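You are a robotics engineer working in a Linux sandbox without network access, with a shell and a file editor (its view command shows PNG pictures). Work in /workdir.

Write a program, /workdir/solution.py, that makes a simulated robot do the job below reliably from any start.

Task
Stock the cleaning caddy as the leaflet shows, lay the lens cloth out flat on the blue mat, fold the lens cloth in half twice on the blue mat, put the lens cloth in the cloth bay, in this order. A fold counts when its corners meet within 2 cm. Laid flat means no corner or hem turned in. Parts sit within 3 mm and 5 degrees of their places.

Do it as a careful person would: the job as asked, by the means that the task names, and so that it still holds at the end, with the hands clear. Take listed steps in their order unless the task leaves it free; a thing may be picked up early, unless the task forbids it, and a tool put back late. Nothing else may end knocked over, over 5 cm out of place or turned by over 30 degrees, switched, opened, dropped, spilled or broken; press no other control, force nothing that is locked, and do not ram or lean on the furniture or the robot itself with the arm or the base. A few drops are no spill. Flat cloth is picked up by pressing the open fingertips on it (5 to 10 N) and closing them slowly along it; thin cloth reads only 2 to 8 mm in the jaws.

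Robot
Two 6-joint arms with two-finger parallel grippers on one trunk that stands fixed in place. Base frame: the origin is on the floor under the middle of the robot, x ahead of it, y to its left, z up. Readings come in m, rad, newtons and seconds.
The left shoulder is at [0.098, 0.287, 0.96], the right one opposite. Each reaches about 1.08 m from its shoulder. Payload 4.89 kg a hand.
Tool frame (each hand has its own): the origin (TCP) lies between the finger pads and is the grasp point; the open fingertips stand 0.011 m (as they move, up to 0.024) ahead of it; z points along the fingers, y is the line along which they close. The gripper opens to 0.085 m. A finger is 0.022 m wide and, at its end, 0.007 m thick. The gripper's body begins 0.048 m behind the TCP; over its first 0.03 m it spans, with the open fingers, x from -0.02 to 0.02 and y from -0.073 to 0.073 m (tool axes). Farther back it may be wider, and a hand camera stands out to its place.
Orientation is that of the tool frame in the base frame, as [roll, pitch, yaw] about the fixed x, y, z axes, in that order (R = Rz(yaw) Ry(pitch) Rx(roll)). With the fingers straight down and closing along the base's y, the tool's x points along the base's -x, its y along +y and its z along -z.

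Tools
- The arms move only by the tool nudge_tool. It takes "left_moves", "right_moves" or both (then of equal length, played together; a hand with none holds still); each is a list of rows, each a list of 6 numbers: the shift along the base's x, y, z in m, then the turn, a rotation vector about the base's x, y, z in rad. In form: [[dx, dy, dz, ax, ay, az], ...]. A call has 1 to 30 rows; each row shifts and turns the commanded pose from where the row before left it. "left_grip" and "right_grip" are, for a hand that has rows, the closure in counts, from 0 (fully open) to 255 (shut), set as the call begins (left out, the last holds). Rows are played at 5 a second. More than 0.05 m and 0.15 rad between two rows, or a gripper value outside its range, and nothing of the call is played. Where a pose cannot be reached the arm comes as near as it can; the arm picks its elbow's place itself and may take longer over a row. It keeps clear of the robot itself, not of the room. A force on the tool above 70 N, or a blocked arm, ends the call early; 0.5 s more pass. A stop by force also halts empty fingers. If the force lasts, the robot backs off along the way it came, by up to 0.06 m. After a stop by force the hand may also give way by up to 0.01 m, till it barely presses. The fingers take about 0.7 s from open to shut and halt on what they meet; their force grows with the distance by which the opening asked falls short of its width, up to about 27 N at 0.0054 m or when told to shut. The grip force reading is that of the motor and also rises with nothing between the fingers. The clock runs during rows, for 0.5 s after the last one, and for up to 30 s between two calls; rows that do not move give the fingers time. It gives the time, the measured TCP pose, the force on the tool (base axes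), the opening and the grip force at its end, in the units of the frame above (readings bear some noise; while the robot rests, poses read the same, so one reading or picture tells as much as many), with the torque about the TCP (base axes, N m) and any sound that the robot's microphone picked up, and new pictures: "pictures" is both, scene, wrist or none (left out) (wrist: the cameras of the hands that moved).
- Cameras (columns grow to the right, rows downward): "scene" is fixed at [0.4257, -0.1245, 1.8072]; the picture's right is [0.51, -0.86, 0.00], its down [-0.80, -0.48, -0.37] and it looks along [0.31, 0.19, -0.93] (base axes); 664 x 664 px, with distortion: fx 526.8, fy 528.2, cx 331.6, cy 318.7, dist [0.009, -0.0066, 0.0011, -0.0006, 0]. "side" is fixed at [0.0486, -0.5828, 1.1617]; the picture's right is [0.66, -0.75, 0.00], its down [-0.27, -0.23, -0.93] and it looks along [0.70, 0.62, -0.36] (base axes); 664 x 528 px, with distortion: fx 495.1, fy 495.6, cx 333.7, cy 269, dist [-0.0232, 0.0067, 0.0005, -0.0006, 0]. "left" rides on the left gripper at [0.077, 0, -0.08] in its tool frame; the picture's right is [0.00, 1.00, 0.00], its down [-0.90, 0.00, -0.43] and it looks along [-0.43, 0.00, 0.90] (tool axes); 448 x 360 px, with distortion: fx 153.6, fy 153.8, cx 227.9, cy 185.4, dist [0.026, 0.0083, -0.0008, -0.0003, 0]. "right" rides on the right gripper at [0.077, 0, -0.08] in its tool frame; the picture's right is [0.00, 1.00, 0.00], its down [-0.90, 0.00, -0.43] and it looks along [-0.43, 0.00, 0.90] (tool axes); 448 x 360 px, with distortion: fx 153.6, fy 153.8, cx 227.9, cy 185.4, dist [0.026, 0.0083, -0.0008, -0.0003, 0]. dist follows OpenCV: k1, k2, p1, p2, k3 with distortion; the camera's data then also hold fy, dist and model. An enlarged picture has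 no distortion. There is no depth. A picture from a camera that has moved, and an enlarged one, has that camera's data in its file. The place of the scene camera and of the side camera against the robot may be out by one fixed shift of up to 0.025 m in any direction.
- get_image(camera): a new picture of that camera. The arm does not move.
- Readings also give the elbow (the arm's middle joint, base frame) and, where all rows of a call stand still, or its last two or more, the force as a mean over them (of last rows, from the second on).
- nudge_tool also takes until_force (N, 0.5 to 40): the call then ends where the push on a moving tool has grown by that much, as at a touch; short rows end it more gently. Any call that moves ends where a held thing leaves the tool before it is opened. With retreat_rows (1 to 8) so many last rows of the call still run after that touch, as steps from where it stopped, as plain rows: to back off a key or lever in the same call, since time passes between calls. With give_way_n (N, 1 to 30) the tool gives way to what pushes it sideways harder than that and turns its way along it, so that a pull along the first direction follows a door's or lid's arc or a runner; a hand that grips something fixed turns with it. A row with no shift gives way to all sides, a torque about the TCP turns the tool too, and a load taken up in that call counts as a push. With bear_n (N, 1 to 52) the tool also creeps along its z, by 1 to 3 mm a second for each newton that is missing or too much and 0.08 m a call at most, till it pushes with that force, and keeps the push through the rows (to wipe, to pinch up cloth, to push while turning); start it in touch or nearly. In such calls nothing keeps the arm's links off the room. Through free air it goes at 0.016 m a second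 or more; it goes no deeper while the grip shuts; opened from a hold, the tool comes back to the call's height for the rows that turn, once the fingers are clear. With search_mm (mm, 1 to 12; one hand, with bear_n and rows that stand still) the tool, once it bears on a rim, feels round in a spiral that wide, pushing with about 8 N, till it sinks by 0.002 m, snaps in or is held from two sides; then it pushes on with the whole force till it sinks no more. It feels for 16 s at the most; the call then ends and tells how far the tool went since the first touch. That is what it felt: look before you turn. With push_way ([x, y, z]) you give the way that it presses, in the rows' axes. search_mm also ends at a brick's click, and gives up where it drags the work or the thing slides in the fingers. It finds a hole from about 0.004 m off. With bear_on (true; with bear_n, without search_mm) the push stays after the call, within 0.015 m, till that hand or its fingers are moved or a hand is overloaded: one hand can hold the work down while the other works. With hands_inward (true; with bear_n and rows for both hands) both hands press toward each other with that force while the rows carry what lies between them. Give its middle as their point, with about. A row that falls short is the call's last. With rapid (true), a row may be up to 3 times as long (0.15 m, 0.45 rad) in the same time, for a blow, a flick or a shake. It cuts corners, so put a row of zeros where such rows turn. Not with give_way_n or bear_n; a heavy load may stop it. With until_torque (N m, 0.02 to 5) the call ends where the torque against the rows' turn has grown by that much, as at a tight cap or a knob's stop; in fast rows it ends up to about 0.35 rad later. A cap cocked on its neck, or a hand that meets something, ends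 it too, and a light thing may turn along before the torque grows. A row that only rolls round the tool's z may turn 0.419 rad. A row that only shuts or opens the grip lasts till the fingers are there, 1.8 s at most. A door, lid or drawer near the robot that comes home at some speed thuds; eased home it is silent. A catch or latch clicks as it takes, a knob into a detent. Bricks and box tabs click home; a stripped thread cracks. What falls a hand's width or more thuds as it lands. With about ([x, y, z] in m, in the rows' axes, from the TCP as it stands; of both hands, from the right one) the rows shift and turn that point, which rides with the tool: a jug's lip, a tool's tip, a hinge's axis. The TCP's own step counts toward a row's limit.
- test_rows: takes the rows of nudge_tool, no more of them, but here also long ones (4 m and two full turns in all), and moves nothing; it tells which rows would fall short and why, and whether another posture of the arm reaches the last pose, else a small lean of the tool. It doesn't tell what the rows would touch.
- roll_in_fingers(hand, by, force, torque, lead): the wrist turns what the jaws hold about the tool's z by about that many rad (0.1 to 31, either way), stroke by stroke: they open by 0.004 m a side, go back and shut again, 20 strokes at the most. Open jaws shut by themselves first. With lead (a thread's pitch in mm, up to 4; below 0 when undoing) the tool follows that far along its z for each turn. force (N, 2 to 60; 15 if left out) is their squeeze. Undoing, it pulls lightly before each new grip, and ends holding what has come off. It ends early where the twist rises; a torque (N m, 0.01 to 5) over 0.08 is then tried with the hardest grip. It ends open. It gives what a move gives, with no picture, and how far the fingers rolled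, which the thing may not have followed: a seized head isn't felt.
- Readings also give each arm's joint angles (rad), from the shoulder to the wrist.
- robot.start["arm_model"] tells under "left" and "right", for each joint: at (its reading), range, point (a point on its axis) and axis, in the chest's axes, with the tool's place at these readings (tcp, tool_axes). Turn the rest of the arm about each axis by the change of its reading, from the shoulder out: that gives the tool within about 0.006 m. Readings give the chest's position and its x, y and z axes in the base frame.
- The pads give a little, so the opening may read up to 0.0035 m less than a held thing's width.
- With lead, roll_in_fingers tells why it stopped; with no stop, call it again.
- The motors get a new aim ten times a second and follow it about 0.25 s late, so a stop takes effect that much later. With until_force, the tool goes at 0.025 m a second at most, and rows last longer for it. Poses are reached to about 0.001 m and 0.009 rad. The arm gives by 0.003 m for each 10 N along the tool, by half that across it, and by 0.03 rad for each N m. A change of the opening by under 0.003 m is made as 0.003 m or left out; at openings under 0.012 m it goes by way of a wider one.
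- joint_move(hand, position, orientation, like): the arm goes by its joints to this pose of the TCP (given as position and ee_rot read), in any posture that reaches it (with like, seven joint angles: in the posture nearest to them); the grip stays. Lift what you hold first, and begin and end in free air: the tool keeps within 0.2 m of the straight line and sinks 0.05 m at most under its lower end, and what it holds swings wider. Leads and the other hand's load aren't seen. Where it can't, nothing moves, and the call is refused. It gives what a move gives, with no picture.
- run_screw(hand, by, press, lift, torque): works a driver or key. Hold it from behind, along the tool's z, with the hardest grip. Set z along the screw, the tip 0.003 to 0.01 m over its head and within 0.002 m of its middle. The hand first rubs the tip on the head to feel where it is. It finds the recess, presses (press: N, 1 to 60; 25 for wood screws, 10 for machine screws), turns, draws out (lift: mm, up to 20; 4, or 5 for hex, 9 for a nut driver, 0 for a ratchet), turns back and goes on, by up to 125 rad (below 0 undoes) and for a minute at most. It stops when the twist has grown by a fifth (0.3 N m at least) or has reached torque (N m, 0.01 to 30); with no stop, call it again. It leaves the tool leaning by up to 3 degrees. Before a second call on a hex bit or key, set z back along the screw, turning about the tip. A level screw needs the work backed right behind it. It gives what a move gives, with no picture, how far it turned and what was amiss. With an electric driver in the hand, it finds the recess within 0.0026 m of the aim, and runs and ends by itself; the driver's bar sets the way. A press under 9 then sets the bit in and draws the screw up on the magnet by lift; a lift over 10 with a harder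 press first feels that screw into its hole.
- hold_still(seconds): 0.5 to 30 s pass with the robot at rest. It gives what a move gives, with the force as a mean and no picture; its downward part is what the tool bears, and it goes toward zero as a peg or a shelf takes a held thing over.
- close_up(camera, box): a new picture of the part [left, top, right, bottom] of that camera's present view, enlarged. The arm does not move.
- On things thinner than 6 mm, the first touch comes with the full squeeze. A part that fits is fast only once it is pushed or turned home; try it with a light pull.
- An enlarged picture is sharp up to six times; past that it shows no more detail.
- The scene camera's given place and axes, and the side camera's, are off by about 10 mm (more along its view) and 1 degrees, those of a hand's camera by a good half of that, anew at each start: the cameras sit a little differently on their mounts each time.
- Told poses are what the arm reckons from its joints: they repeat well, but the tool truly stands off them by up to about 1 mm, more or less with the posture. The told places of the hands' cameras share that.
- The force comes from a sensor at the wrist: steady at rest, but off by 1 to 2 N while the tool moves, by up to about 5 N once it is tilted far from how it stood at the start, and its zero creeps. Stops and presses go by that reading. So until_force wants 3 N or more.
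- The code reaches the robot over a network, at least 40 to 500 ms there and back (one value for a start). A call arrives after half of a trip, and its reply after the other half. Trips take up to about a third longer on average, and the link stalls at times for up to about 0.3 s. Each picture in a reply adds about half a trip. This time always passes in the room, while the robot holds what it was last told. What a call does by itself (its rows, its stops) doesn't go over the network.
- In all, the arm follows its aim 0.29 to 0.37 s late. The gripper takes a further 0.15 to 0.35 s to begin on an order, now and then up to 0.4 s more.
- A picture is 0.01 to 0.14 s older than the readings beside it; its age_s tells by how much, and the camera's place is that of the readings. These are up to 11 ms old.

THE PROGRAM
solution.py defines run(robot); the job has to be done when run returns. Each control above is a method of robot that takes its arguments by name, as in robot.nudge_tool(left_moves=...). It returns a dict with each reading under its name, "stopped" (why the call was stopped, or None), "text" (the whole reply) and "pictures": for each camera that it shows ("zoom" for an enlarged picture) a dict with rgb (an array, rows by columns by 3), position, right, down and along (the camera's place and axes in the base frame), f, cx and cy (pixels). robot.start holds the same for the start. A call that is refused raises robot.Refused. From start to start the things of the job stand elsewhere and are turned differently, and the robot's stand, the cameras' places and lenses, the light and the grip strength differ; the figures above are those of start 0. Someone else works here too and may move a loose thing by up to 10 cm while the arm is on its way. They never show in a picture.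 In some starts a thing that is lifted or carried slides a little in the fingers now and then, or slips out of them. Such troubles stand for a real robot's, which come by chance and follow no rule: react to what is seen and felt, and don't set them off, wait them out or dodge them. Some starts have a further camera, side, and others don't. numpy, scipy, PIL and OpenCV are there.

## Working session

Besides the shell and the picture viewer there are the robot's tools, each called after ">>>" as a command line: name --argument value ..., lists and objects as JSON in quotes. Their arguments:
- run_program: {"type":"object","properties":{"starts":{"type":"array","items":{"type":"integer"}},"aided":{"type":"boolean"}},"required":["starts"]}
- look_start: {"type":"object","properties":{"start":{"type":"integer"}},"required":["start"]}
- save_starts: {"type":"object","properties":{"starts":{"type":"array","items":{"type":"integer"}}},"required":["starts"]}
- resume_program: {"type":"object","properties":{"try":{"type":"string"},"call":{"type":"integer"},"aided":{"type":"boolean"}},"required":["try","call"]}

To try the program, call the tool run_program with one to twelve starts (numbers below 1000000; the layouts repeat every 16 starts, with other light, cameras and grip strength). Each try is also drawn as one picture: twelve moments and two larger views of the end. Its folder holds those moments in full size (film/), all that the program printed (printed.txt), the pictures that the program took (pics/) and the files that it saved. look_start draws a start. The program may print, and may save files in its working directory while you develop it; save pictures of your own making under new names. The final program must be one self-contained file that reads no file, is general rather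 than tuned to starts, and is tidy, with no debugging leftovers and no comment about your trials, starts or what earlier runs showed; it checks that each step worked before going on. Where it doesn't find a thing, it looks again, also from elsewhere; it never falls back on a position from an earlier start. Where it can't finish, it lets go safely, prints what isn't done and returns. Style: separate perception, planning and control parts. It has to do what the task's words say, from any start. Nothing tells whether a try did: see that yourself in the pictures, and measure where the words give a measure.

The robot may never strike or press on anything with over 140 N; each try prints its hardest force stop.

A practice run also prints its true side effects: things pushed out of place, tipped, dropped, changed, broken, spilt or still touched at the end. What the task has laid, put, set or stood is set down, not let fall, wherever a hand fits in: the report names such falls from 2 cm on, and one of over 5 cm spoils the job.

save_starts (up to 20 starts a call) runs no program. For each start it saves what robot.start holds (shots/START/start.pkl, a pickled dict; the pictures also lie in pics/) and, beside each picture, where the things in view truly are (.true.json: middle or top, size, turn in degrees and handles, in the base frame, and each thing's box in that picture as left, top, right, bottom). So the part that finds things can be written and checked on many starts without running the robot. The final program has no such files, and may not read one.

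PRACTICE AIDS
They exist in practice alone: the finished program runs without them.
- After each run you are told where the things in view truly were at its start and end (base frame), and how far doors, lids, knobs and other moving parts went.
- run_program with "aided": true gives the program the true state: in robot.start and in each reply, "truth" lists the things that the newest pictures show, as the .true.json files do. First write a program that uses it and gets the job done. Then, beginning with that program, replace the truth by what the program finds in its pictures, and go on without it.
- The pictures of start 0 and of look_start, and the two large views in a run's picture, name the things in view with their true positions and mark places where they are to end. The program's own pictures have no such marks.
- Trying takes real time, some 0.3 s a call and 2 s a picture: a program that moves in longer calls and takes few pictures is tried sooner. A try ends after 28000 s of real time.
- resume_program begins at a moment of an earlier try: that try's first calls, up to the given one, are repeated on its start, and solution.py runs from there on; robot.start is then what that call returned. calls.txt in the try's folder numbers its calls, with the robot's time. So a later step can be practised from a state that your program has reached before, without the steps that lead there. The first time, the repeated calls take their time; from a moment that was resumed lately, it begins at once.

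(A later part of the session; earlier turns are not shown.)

```bash
cd /workdir && cat src/m_arm.py src/s_control.py
```

```text
# ---------------------------------------------------------------- planning: poses and reach

FINGERS_DOWN = np.diag([-1.0, 1.0, -1.0])


@dataclass
class Pose:
    """A hand's pose: fingers down, turned by yaw (0: closing along y, camera toward the robot), then leant."""
    position: np.ndarray
    yaw: float
    lean: np.ndarray = field(default_factory=lambda: np.zeros(3))

    @property
    def axes(self):
        return turn(self.lean) @ about_z(self.yaw) @ FINGERS_DOWN

    @property
    def tip(self):
        return self.position + TIP * self.axes[:, 2]

    def shifted(self, shift):
        return Pose(self.position + shift, self.yaw, self.lean)

    def raised(self, height):
        return self.shifted(UP * height)

    def toward(self, other, share):
        return Pose(self.position + share * (other.position - self.position),
                    self.yaw + share * (other.yaw - self.yaw), self.lean + share * (other.lean - self.lean))


def leaning(direction, angle):
    """The lean that tips the hand's body toward a direction."""
    return np.cross(UP, unit(direction)) * angle


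def arm_root(hand):
    return np.array([0.06, 0.42 * SIDE[hand], 0.96])


def arm_bearing(hand, point):
    """The direction of the arm's plane when its wrist stands over the point."""
    way = (np.asarray(point)[:2] - arm_root(hand)[:2])
    return bearing(way) + SIDE[hand] * np.arcsin(min(1.0, 0.134 / norm(way)))


def usable_yaw(hand, point, yaw):
    """The same turn of the hand, counted from the middle of the wrist's range."""
    middle = arm_bearing(hand, point)
    return middle + wrap(yaw - middle)


def wrist_joints(hand, pose):
    """The forearm's end, the two wrist joints after it, and the direction of the arm's plane."""
    fingers = pose.axes[:, 2]
    second = pose.position - 0.242 * fingers
    plane = heading(arm_bearing(hand, second))
    across = np.cross(UP, plane)
    first = second - 0.1 * unit(np.cross(fingers, across))
    return first + 0.134 * SIDE[hand] * across, first, second, plane


def stretch(hand, pose):
    """How far the arm is stretched in a pose: 1 with a straight elbow."""
    return norm(wrist_joints(hand, pose)[0] - arm_root(hand)) / (UPPER_ARM + FOREARM)


def arm_balls(hand, pose):
    """Middles and radii of balls that fill the arm from the elbow to the fingers."""
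    end, first, second, plane = wrist_joints(hand, pose)
    way = end - arm_root(hand)
    length = norm(way)
    along = min(UPPER_ARM, (UPPER_ARM ** 2 - FOREARM ** 2 + length ** 2) / (2 * length))
    elbow = arm_root(hand) + unit(way) * along + np.cross(unit(way), np.cross(UP, plane)) * np.sqrt(UPPER_ARM ** 2 - along ** 2)
    x, y, z = pose.axes.T
    links = ((elbow, end, 0.05), (end, first + 0.1 * (first - end), 0.05), (first, second + 0.2 * (second - first), 0.05),
             (second, pose.position - 0.1 * z, 0.045), (pose.position - 0.07 * z - 0.05 * y, pose.position - 0.07 * z + 0.05 * y, 0.025),
             (pose.position - 0.08 * z, pose.position - 0.08 * z + 0.08 * x, 0.03))
    return np.vstack([np.linspace(a, b, 6) for a, b, _ in links]), np.repeat([radius for _, _, radius in links], 6)


def arms_apart(poses):
    """The gap between the two arms in these poses."""
    (left, left_radii), (right, right_radii) = (arm_balls(hand, poses[hand]) for hand in HANDS)
    return (norm(left[:, None] - right) - left_radii[:, None] - right_radii).min()


def order_of_going(starts, goals):
    """Which hands go at a time, so that the arms keep clear of each other on the way to their goals."""
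    def merit(order):
        poses, gaps = dict(starts), [0.01]
        for hands in order:
            gaps += [arms_apart({**poses, **{hand: starts[hand].toward(goals[hand], share) for hand in hands}})
                     for share in np.linspace(0.05, 0.95, 19)]
            poses.update({hand: goals[hand] for hand in hands})
        return min(gaps) - 0.001 * len(order)

    singly = [(hand,) for hand in goals]
    return max(([tuple(goals)], singly, singly[::-1]), key=merit)


def overwound(hand, pose):
    """How far a pose's yaw lies beyond the wrist's range."""
    roll = pose.yaw - bearing(wrist_joints(hand, pose)[3])
    return roll - np.clip(roll, -2.98, 2.98)


def in_reach(hand, pose):
    return stretch(hand, pose) < 0.975 and not overwound(hand, pose)


def tips_at(hand, tip, yaw, lean=(0.0, 0.0, 0.0), level=False):
    """The pose with the shut fingertips at a point, leant back only as far as the arm's reach demands.

    With `level` the added lean keeps both fingertips at one height.
    """
    back = arm_bearing(hand, tip)
    if level:
        back += wrap(yaw - back, np.pi / 2)
    for angle in np.arange(0, 1.45, 0.02):
        pose = Pose(np.asarray(tip, float), yaw, np.asarray(lean, float) + leaning(-heading(back), angle))
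        pose = pose.shifted(-TIP * pose.axes[:, 2])
        if stretch(hand, pose) < 0.975:
            break
    return pose


def tip_setback(opening):
    """How far the fingertips stand behind their shut place at this opening."""
    return 0.011 * (opening / STROKE) ** 2.7


def parked(hand):
    return Pose(np.array([0.42, 0.5 * SIDE[hand], 1.05]), 0.0)


# ---------------------------------------------------------------- control: hands and cameras

class Trouble(Exception):
    """A step that did not work and cannot be put right."""


class Body:
    """The robot's hands and cameras, with their newest readings."""

    def __init__(self, robot):
        self.robot = robot
        self.readings = dict(robot.start)
        self.mounts = {camera: np.zeros(6) for camera in MOUNT_ERROR}
        self.first_views = {camera: self.view(camera) for camera in self.mounts}

    def note(self, reply):
        self.readings.update({key: value for key, value in reply.items() if key.startswith(HANDS)})
        return reply

    def state(self, hand):
        axes = Rotation.from_euler("xyz", self.readings[hand + "_ee_rot"]).as_matrix()
        return HandState(np.array(self.readings[hand + "_position"], float), axes, self.opening(hand))

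    def pose(self, hand):
        state = self.state(hand)
        across = np.cross(-UP, state.axes[:, 2])
        lean = unit(across) * np.arctan2(norm(across), -state.axes[2, 2])
        yaw = bearing(-(turn(-lean) @ state.axes)[:, 0])
        return Pose(state.position, usable_yaw(hand, state.position, yaw), lean)

    def tip(self, hand):
        return self.pose(hand).tip

    def opening(self, hand):
        return self.readings[hand + "_opening"]

    def force(self, hand):
        return np.array(self.readings[hand + "_force"], float)

    def view(self, camera, point=None, radius=None):
        """A new picture; with a point, an enlarged one of what lies within the radius round it."""
        hand = self.state(camera) if camera in HANDS else None
        if point is None:
            picture = self.robot.get_image(camera=camera)["pictures"][camera]
        else:
            first = self.first_views[camera]
            if hand:
                point = first.hand.position + first.hand.axes @ hand.axes.T @ (point - hand.position)
            picture = self.robot.close_up(camera=camera, box=first.box(point, radius))["pictures"]["zoom"]
        return View(picture, self.mounts[camera], hand)

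    def play(self, rows, openings=None, **options):
        """Play rows for one hand or both; gives the reason if they were stopped."""
        grips = {hand + "_grip": int(np.clip(round(255 * (1 - opening / STROKE)), 0, 255))
                 for hand, opening in (openings or {}).items()}
        for first in range(0, max(map(len, rows.values())), 30):
            moves = {hand + "_moves": np.asarray(part[first:first + 30], float).tolist() for hand, part in rows.items()}
            reply = self.note(self.robot.nudge_tool(**moves, **grips, **options))
            if reply["stopped"]:
                return reply["stopped"]
        return None

    def rows_for(self, ways, step, spin):
        """Rows that take each hand through its list of poses, the hands in time with each other."""
        rows = {hand: [] for hand in ways}
        now = {hand: self.pose(hand) for hand in ways}
        for poses in zip(*ways.values()):
            goal = dict(zip(ways, poses))
            count = int(max(max(norm(goal[h].position - now[h].position) / step,
                                np.hypot(goal[h].yaw - now[h].yaw, norm(goal[h].lean - now[h].lean)) / spin)
                            for h in ways)) + 1
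            for hand in ways:
                between = [now[hand].toward(goal[hand], k / count) for k in range(count + 1)]
                rows[hand] += [np.r_[b.position - a.position, Rotation.from_matrix(b.axes @ a.axes.T).as_rotvec()]
                               for a, b in zip(between, between[1:])]
            now = goal
        return rows

    def move(self, ways, openings=None, step=0.045, spin=0.14, rest=0, **options):
        """Take the hands through their poses; gives the reason if they did not get there."""
        rows = self.rows_for(ways, step, spin)
        stopped = self.play({hand: part + [np.zeros(6)] * rest for hand, part in rows.items()}, openings, **options)
        if not stopped and any(norm(self.pose(hand).position - ways[hand][-1].position) > 0.015 for hand in ways):
            return "the arm fell short"
        return stopped

    def shift(self, shifts, count, openings=None, **options):
        rows = {hand: [np.r_[np.asarray(shift, float) / count, 0, 0, 0]] * count for hand, shift in shifts.items()}
        return self.play(rows, openings, **options)

    def stay(self, hands, count=1, openings=None, **options):
        return self.shift({hand: np.zeros(3) for hand in hands}, count, openings, **options)

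    def jaws(self, openings):
        return self.stay(openings, 1, openings)

    def travel(self, goals, openings=None):
        """Take the hands straight to their goals, one after the other if they would meet."""
        for hands in order_of_going({hand: self.pose(hand) for hand in HANDS}, goals):
            stopped = self.move({hand: [goals[hand]] for hand in hands}, openings and {hand: openings[hand] for hand in hands})
            if stopped:
                return stopped
        return None

    def park(self, hands=HANDS):
        """Up, and back to where the arms hide nothing from the scene camera."""
        low = {hand: self.pose(hand) for hand in hands if self.tip(hand)[2] < 0.9}
        if low:
            self.move({hand: [tips_at(hand, at(now.tip, 0.92), now.yaw, now.lean)] for hand, now in low.items()})
        return self.travel({hand: parked(hand) for hand in hands})
```

```bash
cd /workdir && cat src/t_stock.py src/n_stock.py
```

```text
# ---------------------------------------------------------------- the job: getting to know the bench

DOWN = [0.0, 0.0, -1.0]


class Bench:
    """What is known of the things on the bench, and the looks that bring it up to date."""

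    def __init__(self, body):
        self.body = body
        self.mat = None
        self.edge = None
        self.caddy = None
        self.loose = {}
        self.stocked = []
        self.fallen = set()
        self.heap = np.zeros((0, 3))

    @property
    def height(self):
        return self.mat[3] - MAT_THICKNESS

    def point(self, x, y, z=0.0):
        """A point given from the middle of the mat."""
        return placed([x, y, z], self.mat, self.mat[3])

    def on_bench(self, point):
        x, y, _ = local(point, self.mat)
        return -0.25 < x < 0.3 and abs(y) < 0.8

    def caddy_at(self, pose, slack):
        return norm((self.caddy.pose - pose)[:2]) < slack and abs(wrap(self.caddy.pose[2] - pose[2])) < 5 * slack

    def obstacles(self, without=None):
        parts = [*self.loose.values(), *map(self.caddy.seated, self.stocked)]
        return [part for part in parts if part.kind is not without]

    def floor(self, point):
        """The height of the bench or the mat at a point."""
        return self.mat[3] if abs(local(point, self.mat)[:2]).max() < MAT / 2 else self.height

    def relief(self, without=None):
        shapes = [points for part in self.obstacles(without) for _, points in part.pieces()]
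        shapes += [placed(rectangle(0, 0, (MAT, MAT), 0), self.mat, self.mat[3]), placed(LEAFLET, self.mat, self.height),
                   placed(rectangle(0, 0, CADDY, 0), self.caddy.pose, self.caddy.top), self.heap]
        return Relief(self.mat, filter(len, shapes))

    def free_spots(self, near, relief):
        """Level places with room round them, the nearest to a point first."""
        spots = [self.point(x, y) for x in np.arange(-0.1, 0.11, 0.025) for y in np.arange(-0.1, 0.56, 0.025)
                 if abs(y - MAT / 2) > 0.03]
        spots = [at(spot, self.floor(spot)) for spot in spots
                 if relief.lack(np.vstack([circle(*spot[:2], radius, spot[2] + 0.003, 24) for radius in (0.02, 0.045, 0.07)])) < 0]
        return sorted(spots, key=lambda spot: norm(spot - near))

    def measure(self):
        """Find the mat, and from it and the fingers how the cameras truly sit."""
        body = self.body
        for _ in range(3):
            body.park()
            self.mat = find_mat(body.view("scene"))
            if self.mat is None:
                continue
            views = [body.view("scene", self.point(0, 0), 0.3)]
            for x, y, z, yaw in ((-0.12, 0.22, 0.26, -1.4), (-0.1, 0.17, 0.22, 0.0), (-0.1, 0.14, 0.22, 1.4)):
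                body.move({hand: [Pose(self.point(x, SIDE[hand] * y, z), SIDE[hand] * yaw)] for hand in HANDS},
                          {hand: STROKE for hand in HANDS}, rest=1)
                views += [body.view(hand) for hand in HANDS]
            if calibrate(views, self.mat, body.mounts) > 0.12:
                self.edge = find_bench_edge(views[0], self.mat); log('edge',self.edge)
                return
        raise Trouble("the blue mat was not found")

    def look_for_caddy(self):
        body = self.body
        body.park()
        for attempt in range(3):
            rough = search_caddy(body.view("scene"), self.point(0, -0.25), (0.22, 0.45), self.mat[3] + CADDY_HEIGHT - 0.001, self.stocked)
            caddy = fit_caddy(rough, body.view("scene", rough.point(0, 0), 0.22), 0.004, self.stocked)
            if caddy.score > 0.7:
                self.caddy = caddy
                return
            view = self.look_down("right", self.point(-0.1, -0.2 * attempt))
            caddy = search_caddy(view, self.point(0, -0.25), (0.22, 0.45), rough.top, self.stocked)
            body.park()
            if caddy.score > 0.6:
                self.caddy = caddy
                return
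        raise Trouble("the caddy was not found")

    def look_down(self, hand, point, yaw=np.pi * 0.9):
        """A hand's picture of the bench round a point, from high above it."""
        self.body.move({hand: [tips_at(hand, at(point, self.height + 0.25), SIDE[hand] * -yaw)]}, {hand: STROKE}, rest=1)
        return self.body.view(hand)

    def check_caddy(self, view):
        """Bring the caddy's pose up to date from a hand's view; tells whether it was seen."""
        caddy = fit_caddy(self.caddy, view, 0.008, self.stocked)
        if caddy.score < 0.45:
            caddy = search_caddy(view, self.caddy.pose, (0.13, 0.13), self.caddy.top, self.stocked)
        if caddy.score >= 0.45:
            self.caddy = caddy
        return caddy.score >= 0.45

    def look_for_parts(self):
        """Find all parts that are not in their wells: by the scene camera, then from the hand."""
        body = self.body
        body.park()
        self.loose = {}
        for look in (lambda: body.view("scene", self.point(-0.02, 0.4), 0.3),
                     lambda: body.view("scene", self.point(0, 0), 0.3),
                     lambda: self.look_down("left", self.point(-0.1, 0.15)),
                     lambda: self.look_down("left", self.point(-0.1, 0.45)),
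                     lambda: self.look_down("left", self.point(0.0, 0.3), 0.0)):
            view = look()
            self.find_parts([kind for kind in KINDS if kind not in self.stocked and kind not in self.loose], view)
            if len(self.loose) + len(self.stocked) == len(KINDS):
                return

    def find_parts(self, kinds, view):
        """Search a view for parts, the plainest first, each keeping the others off its place."""
        for kind in sorted(kinds, key=lambda kind: (kind in self.fallen, sum(colour == "white" for colour, _ in kind.pieces))):
            others = self.obstacles(kind)

            def free(spot, in_caddy):
                return (self.on_bench(spot) and (caddy_gap(self.caddy.pose, spot[None]) < 0) == in_caddy
                        and all(part.distance(at(spot, part.middle[2])) > 0.008 for part in others))

            ways = [(self.height, False, False)]
            if kind in self.fallen:
                ways += [(self.height, False, True), *product((self.caddy.top, self.caddy.top - WELL_DEPTH), [True], (False, True))]
            parts = [search(kind, view, floor, partial(free, in_caddy=in_caddy), lying) for floor, in_caddy, lying in ways]
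            part = min(filter(None, parts), key=worst_last, default=None)
            if part and part.score > SURE:
                beside = caddy_gap(self.caddy.pose, part.middle[None]) > 0
                self.loose[kind] = replace(part, foot=part.foot + UP * beside * (self.floor(part.middle) - self.height))
                err(self.loose[kind],'found')

    def look_for_heap(self):
        view = self.body.view("scene")
        outlines = blobs(view.likeness("yellow") > 0.6, 300)
        if outlines:
            self.heap = view.on_plane(outlines[0], self.height + 0.008) + UP * 0.008


# ---------------------------------------------------------------- the job: stocking the caddy

def at_height(pose, z):
    return pose.raised(z - pose.position[2])


def move_caddy(body, bench, goal, slack):
    """Take the caddy with the right hand and bring it to a pose: the empty one is lifted, the full one is drawn."""
    def plan():
        found = plan_drag("right", bench.caddy, caddy_route(bench.caddy.pose, goal, bench.mat), bench.stocked, bench.obstacles())
        if found is None:
            raise Trouble("no grip on the caddy is free")
        return found

    for _ in range(8):
        before = bench.caddy
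        if bench.caddy_at(goal, slack):
            return
        (first, *_), _, opening = plan()
        body.move({"right": [tips_at("right", first.tip + UP * 0.13, first.yaw, first.lean)]}, {"right": opening}, rest=1)
        if bench.check_caddy(body.view("right")) and norm((bench.caddy.pose - before.pose)[:2]) < 0.01:
            poses, width, opening = plan()
            body.move({"right": [poses[0].raised(0.03)]}, {"right": opening}, step=0.03)
            if not body.move({"right": poses[:1]}, until_force=8):
                body.jaws({"right": 0.0})
                if abs(body.opening("right") - width) < 0.005:
                    lift = 0.012 if not bench.stocked else 0.001 if bench.floor(before.point(0, 0)) > bench.height else 0.006
                    body.move({"right": [poses[0].raised(lift)]}, step=0.006)
                    log('lifted',body.force('right'),body.readings['right_wrist_torque'],CLOCK)
                    body.move({"right": [pose.raised(lift) for pose in poses[1:]]}, step=0.032, spin=0.13, until_force=20)
                    log('dragged',body.force('right'),body.readings['right_wrist_torque'],body.opening('right'),CLOCK)
                    body.move({"right": [at_height(body.pose("right"), poses[0].position[2] + 0.001)]}, until_force=9)
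                body.jaws({"right": opening})
            body.move({"right": [body.pose("right").raised(0.03)]})
        bench.look_for_caddy()
        cad(bench,'after drag',goal)
    raise Trouble("the caddy could not be brought to its place")


class Grasp:
    """A part in the left hand, watched by that hand's camera."""

    def __init__(self, body, part):
        self.body, self.kind = body, part.kind
        state = body.state("left")
        self.part = replace(part, foot=part.foot - state.axes[:, 1] * part.in_frame(state).middle[1])
        self.held = self.part.in_frame(state)
        self.first_view = self.look()

    def look(self):
        return self.body.view("left", self.body.tip("left"), 0.07)

    def holds(self):
        """Whether the part is still in the fingers; finds how it sits there."""
        if self.body.opening("left") < 0.0015:
            return False
        self.held = slippage(self.part, self.first_view, self.look())
        err(replace(self.held.carried(self.body.state('left')),score=self.held.score),'  held %.1f deg %s'%(np.degrees(np.arccos(min(1,self.held.carried(self.body.state('left')).axes[2,2]))),(self.held.middle-self.part.in_frame(self.first_view.hand).middle).round(3)))
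        return self.held.score > 0.3

    def let_go(self, play):
        """Open a little and rise clear of the part."""
        body = self.body
        body.jaws({"left": body.opening("left") + 2 * play})
        top = self.held.carried(body.state("left")).middle[2] + self.kind.height / 2
        body.move({"left": [body.pose("left").raised(max(0.03, top + 0.02 - body.tip("left")[2]))]}, step=0.03, rest=1)


def hover_over(body, bench, pose, opening):
    """Go over all that stands on the bench to a place above a pose."""
    ceiling = max(0.1 + bench.height, *(part.middle[2] + part.kind.height / 2 for part in bench.obstacles())) + 0.025
    way = [tips_at("left", at(p.tip, max(ceiling, p.tip[2])), p.yaw, p.lean) for p in (body.pose("left"), pose)]
    return body.move({"left": way}, {"left": opening}, rest=1)


def take_part(body, bench, kind):
    """Grip a part with the left hand. Gives the grasp and the hand's turn at the well, or None if it was not there."""
    part, obstacles = bench.loose[kind], bench.obstacles(kind)
    if part.upright:
        plan = plan_transfer("left", part, bench.caddy.seated(kind), obstacles)
    else:
        plan = plan_pick_up("left", part, obstacles, bench.relief(kind))
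    if plan is None:
        raise Trouble(f"the {kind.name} or its well is out of reach")
    opening = plan.width + 0.014
    hover_over(body, bench, plan.grip if part.upright else Pose(part.middle, plan.grip.yaw), opening if part.upright else STROKE)
    seen = locate(part, body.view("left", part.middle, 0.075), 0.012)
    err(seen,'seen'); log('  plan',plan.grip.yaw,pitch_of(plan.grip),plan.put_yaw,hand_clearance(plan.grip,opening,obstacles))
    if seen.score < SURE:
        bench.fallen.add(kind)
        return None
    turning = seen.axes @ part.axes.T
    grip = Pose(seen.foot + turning @ (plan.grip.position - part.foot), plan.grip.yaw + bearing(turning[:, 0]), turning @ plan.grip.lean)
    way = [at_height(grip, body.pose("left").position[2] - 0.012), grip]
    if kind in bench.fallen:
        body.move({"left": way[:1]}, {"left": opening})
        body.move({"left": way[1:]}, until_force=6)
    else:
        body.move({"left": way}, step=0.025)
    body.jaws({"left": 0.0})
    log('  grip',body.opening('left'),plan.width,body.readings['left_finger_force'],body.force('left'),body.pose('left').position-grip.position)
    if abs(body.opening("left") - plan.width) > 0.005 or norm(body.pose("left").position - grip.position) > 0.008:
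        body.jaws({"left": opening})
        body.move({"left": way[:1]}, step=0.03)
        return None
    del bench.loose[kind]
    return Grasp(body, seen), plan.put_yaw


def carry(body, bench, grasp, goal):
    """Bring the held part over the pose that `goal` gives for it, with a look at it before the caddy and at the end."""
    for _ in range(4):
        held, relief = grasp.held, bench.relief()
        way = carry_way("left", held, body.opening("left"), body.pose("left"), goal(held), relief)
        apart = [caddy_gap(bench.caddy.pose, pose.position[None]) > 0.07 for pose in way]
        leg = way[:apart.index(False)] if apart[1] and not apart[-1] else way
        log('  way',[int(1000*(held.carried(p).middle[2]-held.kind.height/2-bench.height)) for p in leg])
        stopped = body.move({"left": leg}, step=0.03, rest=1)
        if not grasp.holds():
            return False
        if not stopped and leg is way and norm(goal(grasp.held).position - goal(held).position) < 0.01:
            return True
    return False


def set_down(body, bench, grasp):
    """Put the held part on a free place of the bench."""
    relief, now = bench.relief(), body.pose("left")
    spots = bench.free_spots(now.position, relief)

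    def goal(held):
        return plan_set_down("left", held, now, spots, relief) or at_height(now, bench.height + 0.03)

    log('  set down',goal(grasp.held))
    carry(body, bench, grasp, goal)
    put_down_here(body, bench, grasp)


def put_down_here(body, bench, grasp):
    if body.opening("left") > 0.0015:
        body.move({"left": [at_height(body.pose("left"), bench.height + 0.015)]}, until_force=4)
    grasp.let_go(0.007)
    bench.fallen.add(grasp.kind)


def put_part(body, bench, grasp, yaw):
    """Carry the held part to its well and stand it in; tells whether it went home."""
    kind = grasp.kind

    def home(held):
        turning = wrap(bench.caddy.pose[2] + np.pi / 2 - yaw, np.pi / 2) if kind.length else 0.0
        return standing_up(held, bench.caddy.seated(kind).foot, yaw + turning)

    def short():
        return body.pose("left").position[2] - home(grasp.held).position[2]

    for _ in range(2):
        if not carry(body, bench, grasp, home):
            put_down_here(body, bench, grasp)
            return False
        bench.check_caddy(body.view("left"))
< truncated lines 308-318 >
...() < WELL_DEPTH - 0.006:
            felt_home = abs(short()) < 0.004 and grasp.holds() and abs(short()) < 0.004
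            grasp.let_go(0.004)
            seat = bench.caddy.seated(kind)
            seen = locate(seat, body.view("left", seat.middle, 0.075), 0.004)
            err(seen,'  seated %s'%felt_home)
            if seen.score > (0.25 if felt_home else 0.4):
                bench.stocked.append(kind)
                return True
            bench.fallen.add(kind)
            return False
        body.move({"left": [body.pose("left").raised(HEADROOM)]}, step=0.01)
    set_down(body, bench, grasp)
    return False


def stock_part(body, bench, kind):
    for _ in range(9):
        part = bench.loose.get(kind)
        if part and part.upright and norm(part.foot - bench.caddy.seated(kind).foot) < 0.004:
            bench.stocked.append(bench.loose.pop(kind).kind)
            return
        taken = part and take_part(body, bench, kind)
        if taken and taken[1] is None:
            set_down(body, bench, taken[0])
        elif taken and put_part(body, bench, *taken):
            return
        elif not part:
            bench.fallen.add(kind)
        log('AGAIN',kind.name)
        bench.look_for_caddy()
        bench.look_for_parts()
    raise Trouble(f"the {kind.name} is not in its well")


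def stock_caddy(body, bench):
    """Bring the caddy within the left hand's reach and stock it."""
    bench.look_for_caddy()
    bench.look_for_heap()
    bench.look_for_parts()
    occupied = np.vstack([bench.heap] + [part.ring(0, part.kind.radius) for part in bench.loose.values()])
    move_caddy(body, bench, stocking_place(bench.mat, occupied), 0.02)
    for kind in KINDS:
        stock_part(body, bench, kind)


def clear_mat(body, bench):
    """Draw the caddy off the mat, to the right, with its bay toward the robot."""
    bench.look_for_caddy()
    move_caddy(body, bench, np.array([*bench.point(-0.04, -0.38)[:2], bench.mat[2] - np.pi / 2]), 0.025)

# ---------------------------------------------------------------- planning: taking and placing the parts

HEADROOM = 0.018    # under a carried part


def hand_points(opening):
    """Points on the outside of a hand, in the tool frame."""
    tip, half = TIP - tip_setback(opening), opening / 2
    sections = np.array([(0.011, half + 0.008, tip), (0.011, half + 0.014, tip - 0.016), (0.014, half + 0.022, tip - 0.037),
                         (0.020, min(half + 0.04, 0.073), -0.035), (0.020, 0.060 + half * 0.3, -0.048), (0.040, 0.06, -0.08)])
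    sections = np.vstack([sections, (sections[1:] + sections[:-1]) / 2])
    points = [section * (i, j, 1) for section in sections for i in (-1, 0, 1) for j in (-1, 1)]
    points += [(x, y, tip) for x in (-0.011, 0.011) for y in (-half, half)]
    points += [(x, y, z) for x, z in ((-0.02, -0.048), (0.02, -0.048), (-0.04, -0.08), (0.045, -0.07)) for y in (-0.03, 0, 0.03)]
    points += [(x, y, -0.062) for x in (0.06, 0.08, 0.10) for y in (-0.025, 0, 0.025)]
    return np.vstack([points] + [circle(0, 0, radius, z, 10) for radius, z in ((0.045, -0.115), (0.05, -0.15), (0.06, -0.19))])


def hand_clearance(pose, opening, obstacles):
    points = pose.position + hand_points(opening) @ pose.axes.T
    return min((part.distance(points).min() for part in obstacles), default=1.0)


class Relief:
    """The height of all that lies and stands on the bench, on a grid. Each shape is the corners of a convex thing."""
    CELL = 0.004

    def __init__(self, mat, shapes):
        self.mat, self.origin = mat, mat[:2] - [0.5, 1.0]
        self.heights = np.full((250, 520), mat[3] - MAT_THICKNESS, np.float32)
        for points in sorted(shapes, key=lambda points: points[:, 2].max()):
            cv2.fillConvexPoly(self.heights, cv2.convexHull(self.cells(points)[:, ::-1].copy()), float(points[:, 2].max()))
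        self.heights = cv2.dilate(self.heights, np.ones((3, 3)))

    def cells(self, points):
        cells = np.rint((points[..., :2] - self.origin) / self.CELL).astype(np.int32)
        return np.clip(cells, 0, np.array(self.heights.shape, np.int32) - 1)

    def lack(self, points):
        """How far a set of points must rise to be clear of it all."""
        cells = self.cells(points)
        return (self.heights[cells[..., 0], cells[..., 1]] - points[..., 2]).max(axis=-1)

    def clears(self, hand, pose, opening):
        balls, radii = arm_balls(hand, pose)
        return max(self.lack(pose.position + hand_points(opening)[6:] @ pose.axes.T), self.lack(balls - np.outer(radii, UP)) + 0.015) < 0


def pitched(position, yaw, pitch):
    """A pose leant about the line along which the fingers close; above 0 the camera comes underneath."""
    return Pose(np.asarray(position, float), yaw, leaning(-heading(yaw), pitch))


def pitch_of(pose):
    return pose.lean @ leaning(-heading(pose.yaw), 1.0)


def holding(kind, foot, yaw, pitch):
    """The pose that holds an upright part with its foot at a point."""
    pose = pitched(foot + UP * (kind.grip_height + 0.010 + FINGER / 2 * abs(np.sin(pitch))), yaw, pitch)
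    return pose.shifted(-(TIP - tip_setback(kind.grip_width) - 0.010) * pose.axes[:, 2])


def standing_up(held, foot, yaw):
    """The pose in which a part, given in the tool frame, stands upright with its foot at a point."""
    pose = pitched(foot, yaw, np.arctan2(-held.axes[0, 2], -held.axes[2, 2]))
    return pose.shifted(-pose.axes @ held.foot)


@dataclass
class Transfer:
    grip: Pose
    width: float
    put_yaw: float = None   # None: the part is to be stood up on the bench first


def plan_transfer(hand, part, seat, obstacles):
    """The turns of the hand that take an upright part and set it down at a seat with the most room, or None."""
    kind, plans = part.kind, []

    def options(place, pitch, play):
        yaws = arm_bearing(hand, place.foot) + np.linspace(-2.8, 2.8, 41)
        if kind.length:
            yaws = [usable_yaw(hand, place.foot, bearing(place.axes[:, 1]) + half) for half in (0, np.pi)]
        poses = [holding(kind, place.foot, yaw, pitch) for yaw in yaws]
        return [(pose, hand_clearance(pose, kind.grip_width + 2 * play, obstacles)) for pose in poses
                if in_reach(hand, pose.raised(0.11))]

    for pitch in (0.0, 0.25, -0.25, 0.5, -0.5):
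        if plans and abs(pitch) > 0.3:
            break
        for (take, room_a), (put, room_b) in product(options(part, pitch, 0.007), options(seat, pitch, 0.004)):
            room = min(room_a, 0.015) + min(room_b, 0.012) + 3 * min(room_a, room_b, 0.004)
            effort = 0.0012 * (abs(put.yaw - take.yaw) + 0.5 * abs(put.yaw)) + 0.015 * abs(pitch)
            plans.append((room - effort, Transfer(take, kind.grip_width, put.yaw)))
    return max(plans, key=lambda plan: plan[0])[1] if plans else None


def plan_pick_up(hand, part, obstacles, relief):
    """A grip across a fallen part: leant toward its top, so that it can be stood up, or else from straight above."""
    kind, toward_top = part.kind, bearing(part.axes[:, 2])
    width = kind.length if kind.length and abs(part.axes[2, 0]) > 0.7 else 2 * kind.radius
    waist = part.foot + 0.45 * kind.height * part.axes[:, 2]
    floor = part.bottom
    for half, pitch in ((np.pi, 0.6), (0, -1.0), (np.pi, 0.0), (0, 0.0), (np.pi, 0.3), (np.pi, -0.3), (0, 0.3), (0, -0.3)):
        pose = pitched(waist, usable_yaw(hand, waist, toward_top + half), pitch)
        lowest = (pose.position + hand_points(width) @ pose.axes.T)[:, 2].min()
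        away = UP - pose.axes[:, 2]
        pose = pose.shifted(away / away[2] * max(0.0, floor + 0.002 - lowest))
        if (in_reach(hand, pose.raised(0.12)) and hand_clearance(pose, width + 0.012, obstacles) > 0.002
                and (abs(pitch) < 0.5 or relief.clears(hand, pose.raised(0.004), width + 0.012))):
            return Transfer(pose, width)
    return None


def plan_set_down(hand, held, now, spots, relief):
    """The pose that stands a held part on the nearest of some spots; if the grip forbids that, lays it there."""
    stands = abs(pitch_of(standing_up(held, now.position, 0.0))) < 1.25
    for spot in spots:
        if stands:
            yaws = sorted(arm_bearing(hand, spot) + np.linspace(-2.8, 2.8, 15), key=lambda yaw: abs(yaw - now.yaw))
            poses = [standing_up(held, spot, yaw) for yaw in yaws]
        else:
            part = held.carried(now)
            turning = bearing(arm_root(hand) - spot) - bearing(part.axes[:, 2])
            height = now.position[2] - part.bottom
            poses = [pitched(spot + UP * height, usable_yaw(hand, spot, now.yaw + turning + off), pitch_of(now))
                     for off in (0, 0.5, -0.5)]
        for pose in poses:
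            if in_reach(hand, pose.raised(0.1)) and relief.clears(hand, pose.raised(0.004), 0.07):
                return pose
    return None


def cheapest_path(costs, first, last):
    """The cells of a grid that lead from one cell to another at the least cost."""
    cells = np.arange(costs.size).reshape(costs.shape)
    pairs = ((cells[1:], cells[:-1], 1.0), (cells[:, 1:], cells[:, :-1], 1.0),
             (cells[1:, 1:], cells[:-1, :-1], 1.41), (cells[1:, :-1], cells[:-1, 1:], 1.41))
    graph = sum(csr_matrix((length * (costs.flat[a.ravel()] + costs.flat[b.ravel()]), (a.ravel(), b.ravel())), (costs.size,) * 2)
                for a, b, length in pairs)
    following = csgraph.dijkstra(graph, False, cells[tuple(last)], True)[1]
    path = [cells[tuple(first)]]
    while following[path[-1]] >= 0:
        path.append(following[path[-1]])
    return np.column_stack(np.unravel_index(path, costs.shape))


def carry_way(hand, held, width, start, goal, relief):
    """Poses from over one pose to over another. They lead round things where they can, and keep off the bench's edge."""
    load = np.vstack([hand_points(width), held.skin(0.012)[0][::3], held.ring(0, held.kind.radius)])

    def turned(share):
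        return pitched(np.zeros(3), start.yaw + share * (goal.yaw - start.yaw),
                       pitch_of(start) + share * (pitch_of(goal) - pitch_of(start)))

    ends, cell = np.array([start.position, goal.position]) * [1, 1, 0], 0.01
    corner = ends.min(axis=0) - [0.12, 0.08, 0]
    counts = (np.ptp(ends, axis=0)[:2] + [0.24, 0.16]) // cell + 1
    grid = corner + cell * np.stack(np.meshgrid(*map(np.arange, counts), [0], indexing="ij"), axis=-1)[:, :, 0]
    needs = np.max([relief.lack(grid[:, :, None] + load @ turned(share).axes.T) for share in (0, 0.5, 1)], axis=0)
    costs = (1 + 70 * (needs - needs.min()) + 900 * np.maximum(-0.1 - local(grid, relief.mat)[..., 0], 0) ** 2
             + 300 * np.maximum(norm((grid - arm_root(hand))[..., :2]) - 0.89, 0))
    cells = cheapest_path(costs, *np.rint((ends - corner)[:, :2] / cell).astype(int))
    path = uniform_filter1d(np.vstack([ends[[0, 0]], grid[tuple(cells.T)], ends[[1, 1]]]), 3, axis=0, mode="nearest")
    lengths = np.r_[0, np.cumsum(norm(np.diff(path, axis=0)))]
    turning = np.hypot(goal.yaw - start.yaw, pitch_of(goal) - pitch_of(start))
    shares = np.linspace(0, 1, 4 * int(max(lengths[-1] / 0.025, turning / 0.13)) + 5)
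    poses = [turned(share).shifted([np.interp(share * lengths[-1], lengths, c) for c in path.T]) for share in shares]
    needs = maximum_filter1d([relief.lack(pose.position + load @ pose.axes.T) for pose in poses], 9)
    return [pose.raised(need + HEADROOM) for pose, need in zip(poses[::4], needs[::4])]


# ---------------------------------------------------------------- planning: moving the caddy

CADDY_GRIPS = (     # place in the caddy's frame, turn of the hand against it, width, opening
    ((0.028, 0.040), 0.0, 0.0235, 0.038),
    ((0.0, -0.163), 0.0, 0.004, 0.026),
    ((0.098, -0.015), np.pi / 2, 0.004, 0.026),
    ((-0.098, -0.015), np.pi / 2, 0.004, 0.026),
)


def caddy_gap(pose, points):
    """How far the nearest of some points lies outside the caddy's footprint."""
    outside = abs(local(points, pose)[:, :2]) - np.array(CADDY) / 2
    return np.where(outside.max(axis=1) > 0, norm(np.maximum(outside, 0)), outside.max(axis=1)).min()


def stocking_place(mat, occupied):
    """A pose on the mat, wells toward the parts, where the left hand reaches them best."""
    best = None
    for x, y, yaw in product(np.arange(-0.11, 0.01, 0.02), np.arange(-0.14, 0.03, 0.02), np.arange(-0.1, 0.35, 0.1)):
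        pose = np.array([*placed([x, y, 0], mat)[:2], mat[2] + yaw])
        if caddy_gap(pose, occupied) < 0.035 or local(placed(rectangle(0, 0, CADDY, 0), pose), mat)[:, 0].min() < -0.215:
            continue
        wells = placed([(*kind.well, 0) for kind in KINDS], pose)
        cost = max(0.86, norm(wells[:, :2] - arm_root("left")[:2]).max()) + 0.05 * abs(yaw) + 0.05 * abs(y + 0.03)
        if best is None or cost < best[0]:
            best = cost, pose


def caddy_route(start, goal, mat):
    """Poses that take the caddy to a goal; a wide turn is made where there is room for it, beside the mat's middle."""
    turning = wrap(goal[2] - start[2])
    stops = [start, np.array([*goal[:2], start[2] + turning])]
    if abs(turning) > 0.5:
        x, y = local(at(start, 0), mat)[:2]
        spot = placed([np.clip(x, -0.06, 0.0), np.clip(y, -0.3, -0.17), 0], mat)[:2]
        stops[1:1] = [np.array([*spot, start[2]]), np.array([*spot, start[2] + turning])]
    return [a + (b - a) * share for a, b in zip(stops, stops[1:])
            for share in np.linspace(0, 1, int(max(norm((b - a)[:2]) / 0.03, abs(b[2] - a[2]) / 0.12)) + 2)[1:]]


def plan_drag(hand, caddy, route, filled, obstacles):
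    """The grip on the caddy that follows most of the route with the least twist on the fingers, pulling rather than pushing.

    Gives the hand's poses from the grip on, the width held and the opening, or None.
    """
    plans = []
    for (spot, twist, width, opening), half in product(CADDY_GRIPS, (0, np.pi)):
        tip = caddy.point(*spot, 0.020)
        first = tips_at(hand, tip, usable_yaw(hand, tip, caddy.pose[2] + twist + half), level=True)
        if not in_reach(hand, first) or hand_clearance(first, opening, obstacles) < 0.004 or (width > 0.01) == bool(filled):
            continue
        poses = [first]
        for pose in route:
            turned = about_z(pose[2] - caddy.pose[2])
            step = Pose(placed(local(first.position, caddy.pose), pose), first.yaw + pose[2] - caddy.pose[2], turned @ first.lean)
            if not in_reach(hand, step):
                break
            poses.append(step)
        way = local(at(route[-1], 0), caddy.pose)
        lever = np.array([-spot[0], 0.055 - spot[1], 0])
        twisting = abs(np.cross(lever, unit(way))[2]) + norm(lever) * min(1.0, abs(route[-1][2] - caddy.pose[2]))
        pushing = bool(filled) * lever @ unit(way)
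        plans.append((len(poses) / len(route) - 2 * twisting - 0.5 * pushing - 0.01 * abs(first.yaw), poses, width, opening))
    return max(plans, key=lambda plan: plan[0])[1:] if plans else None
```

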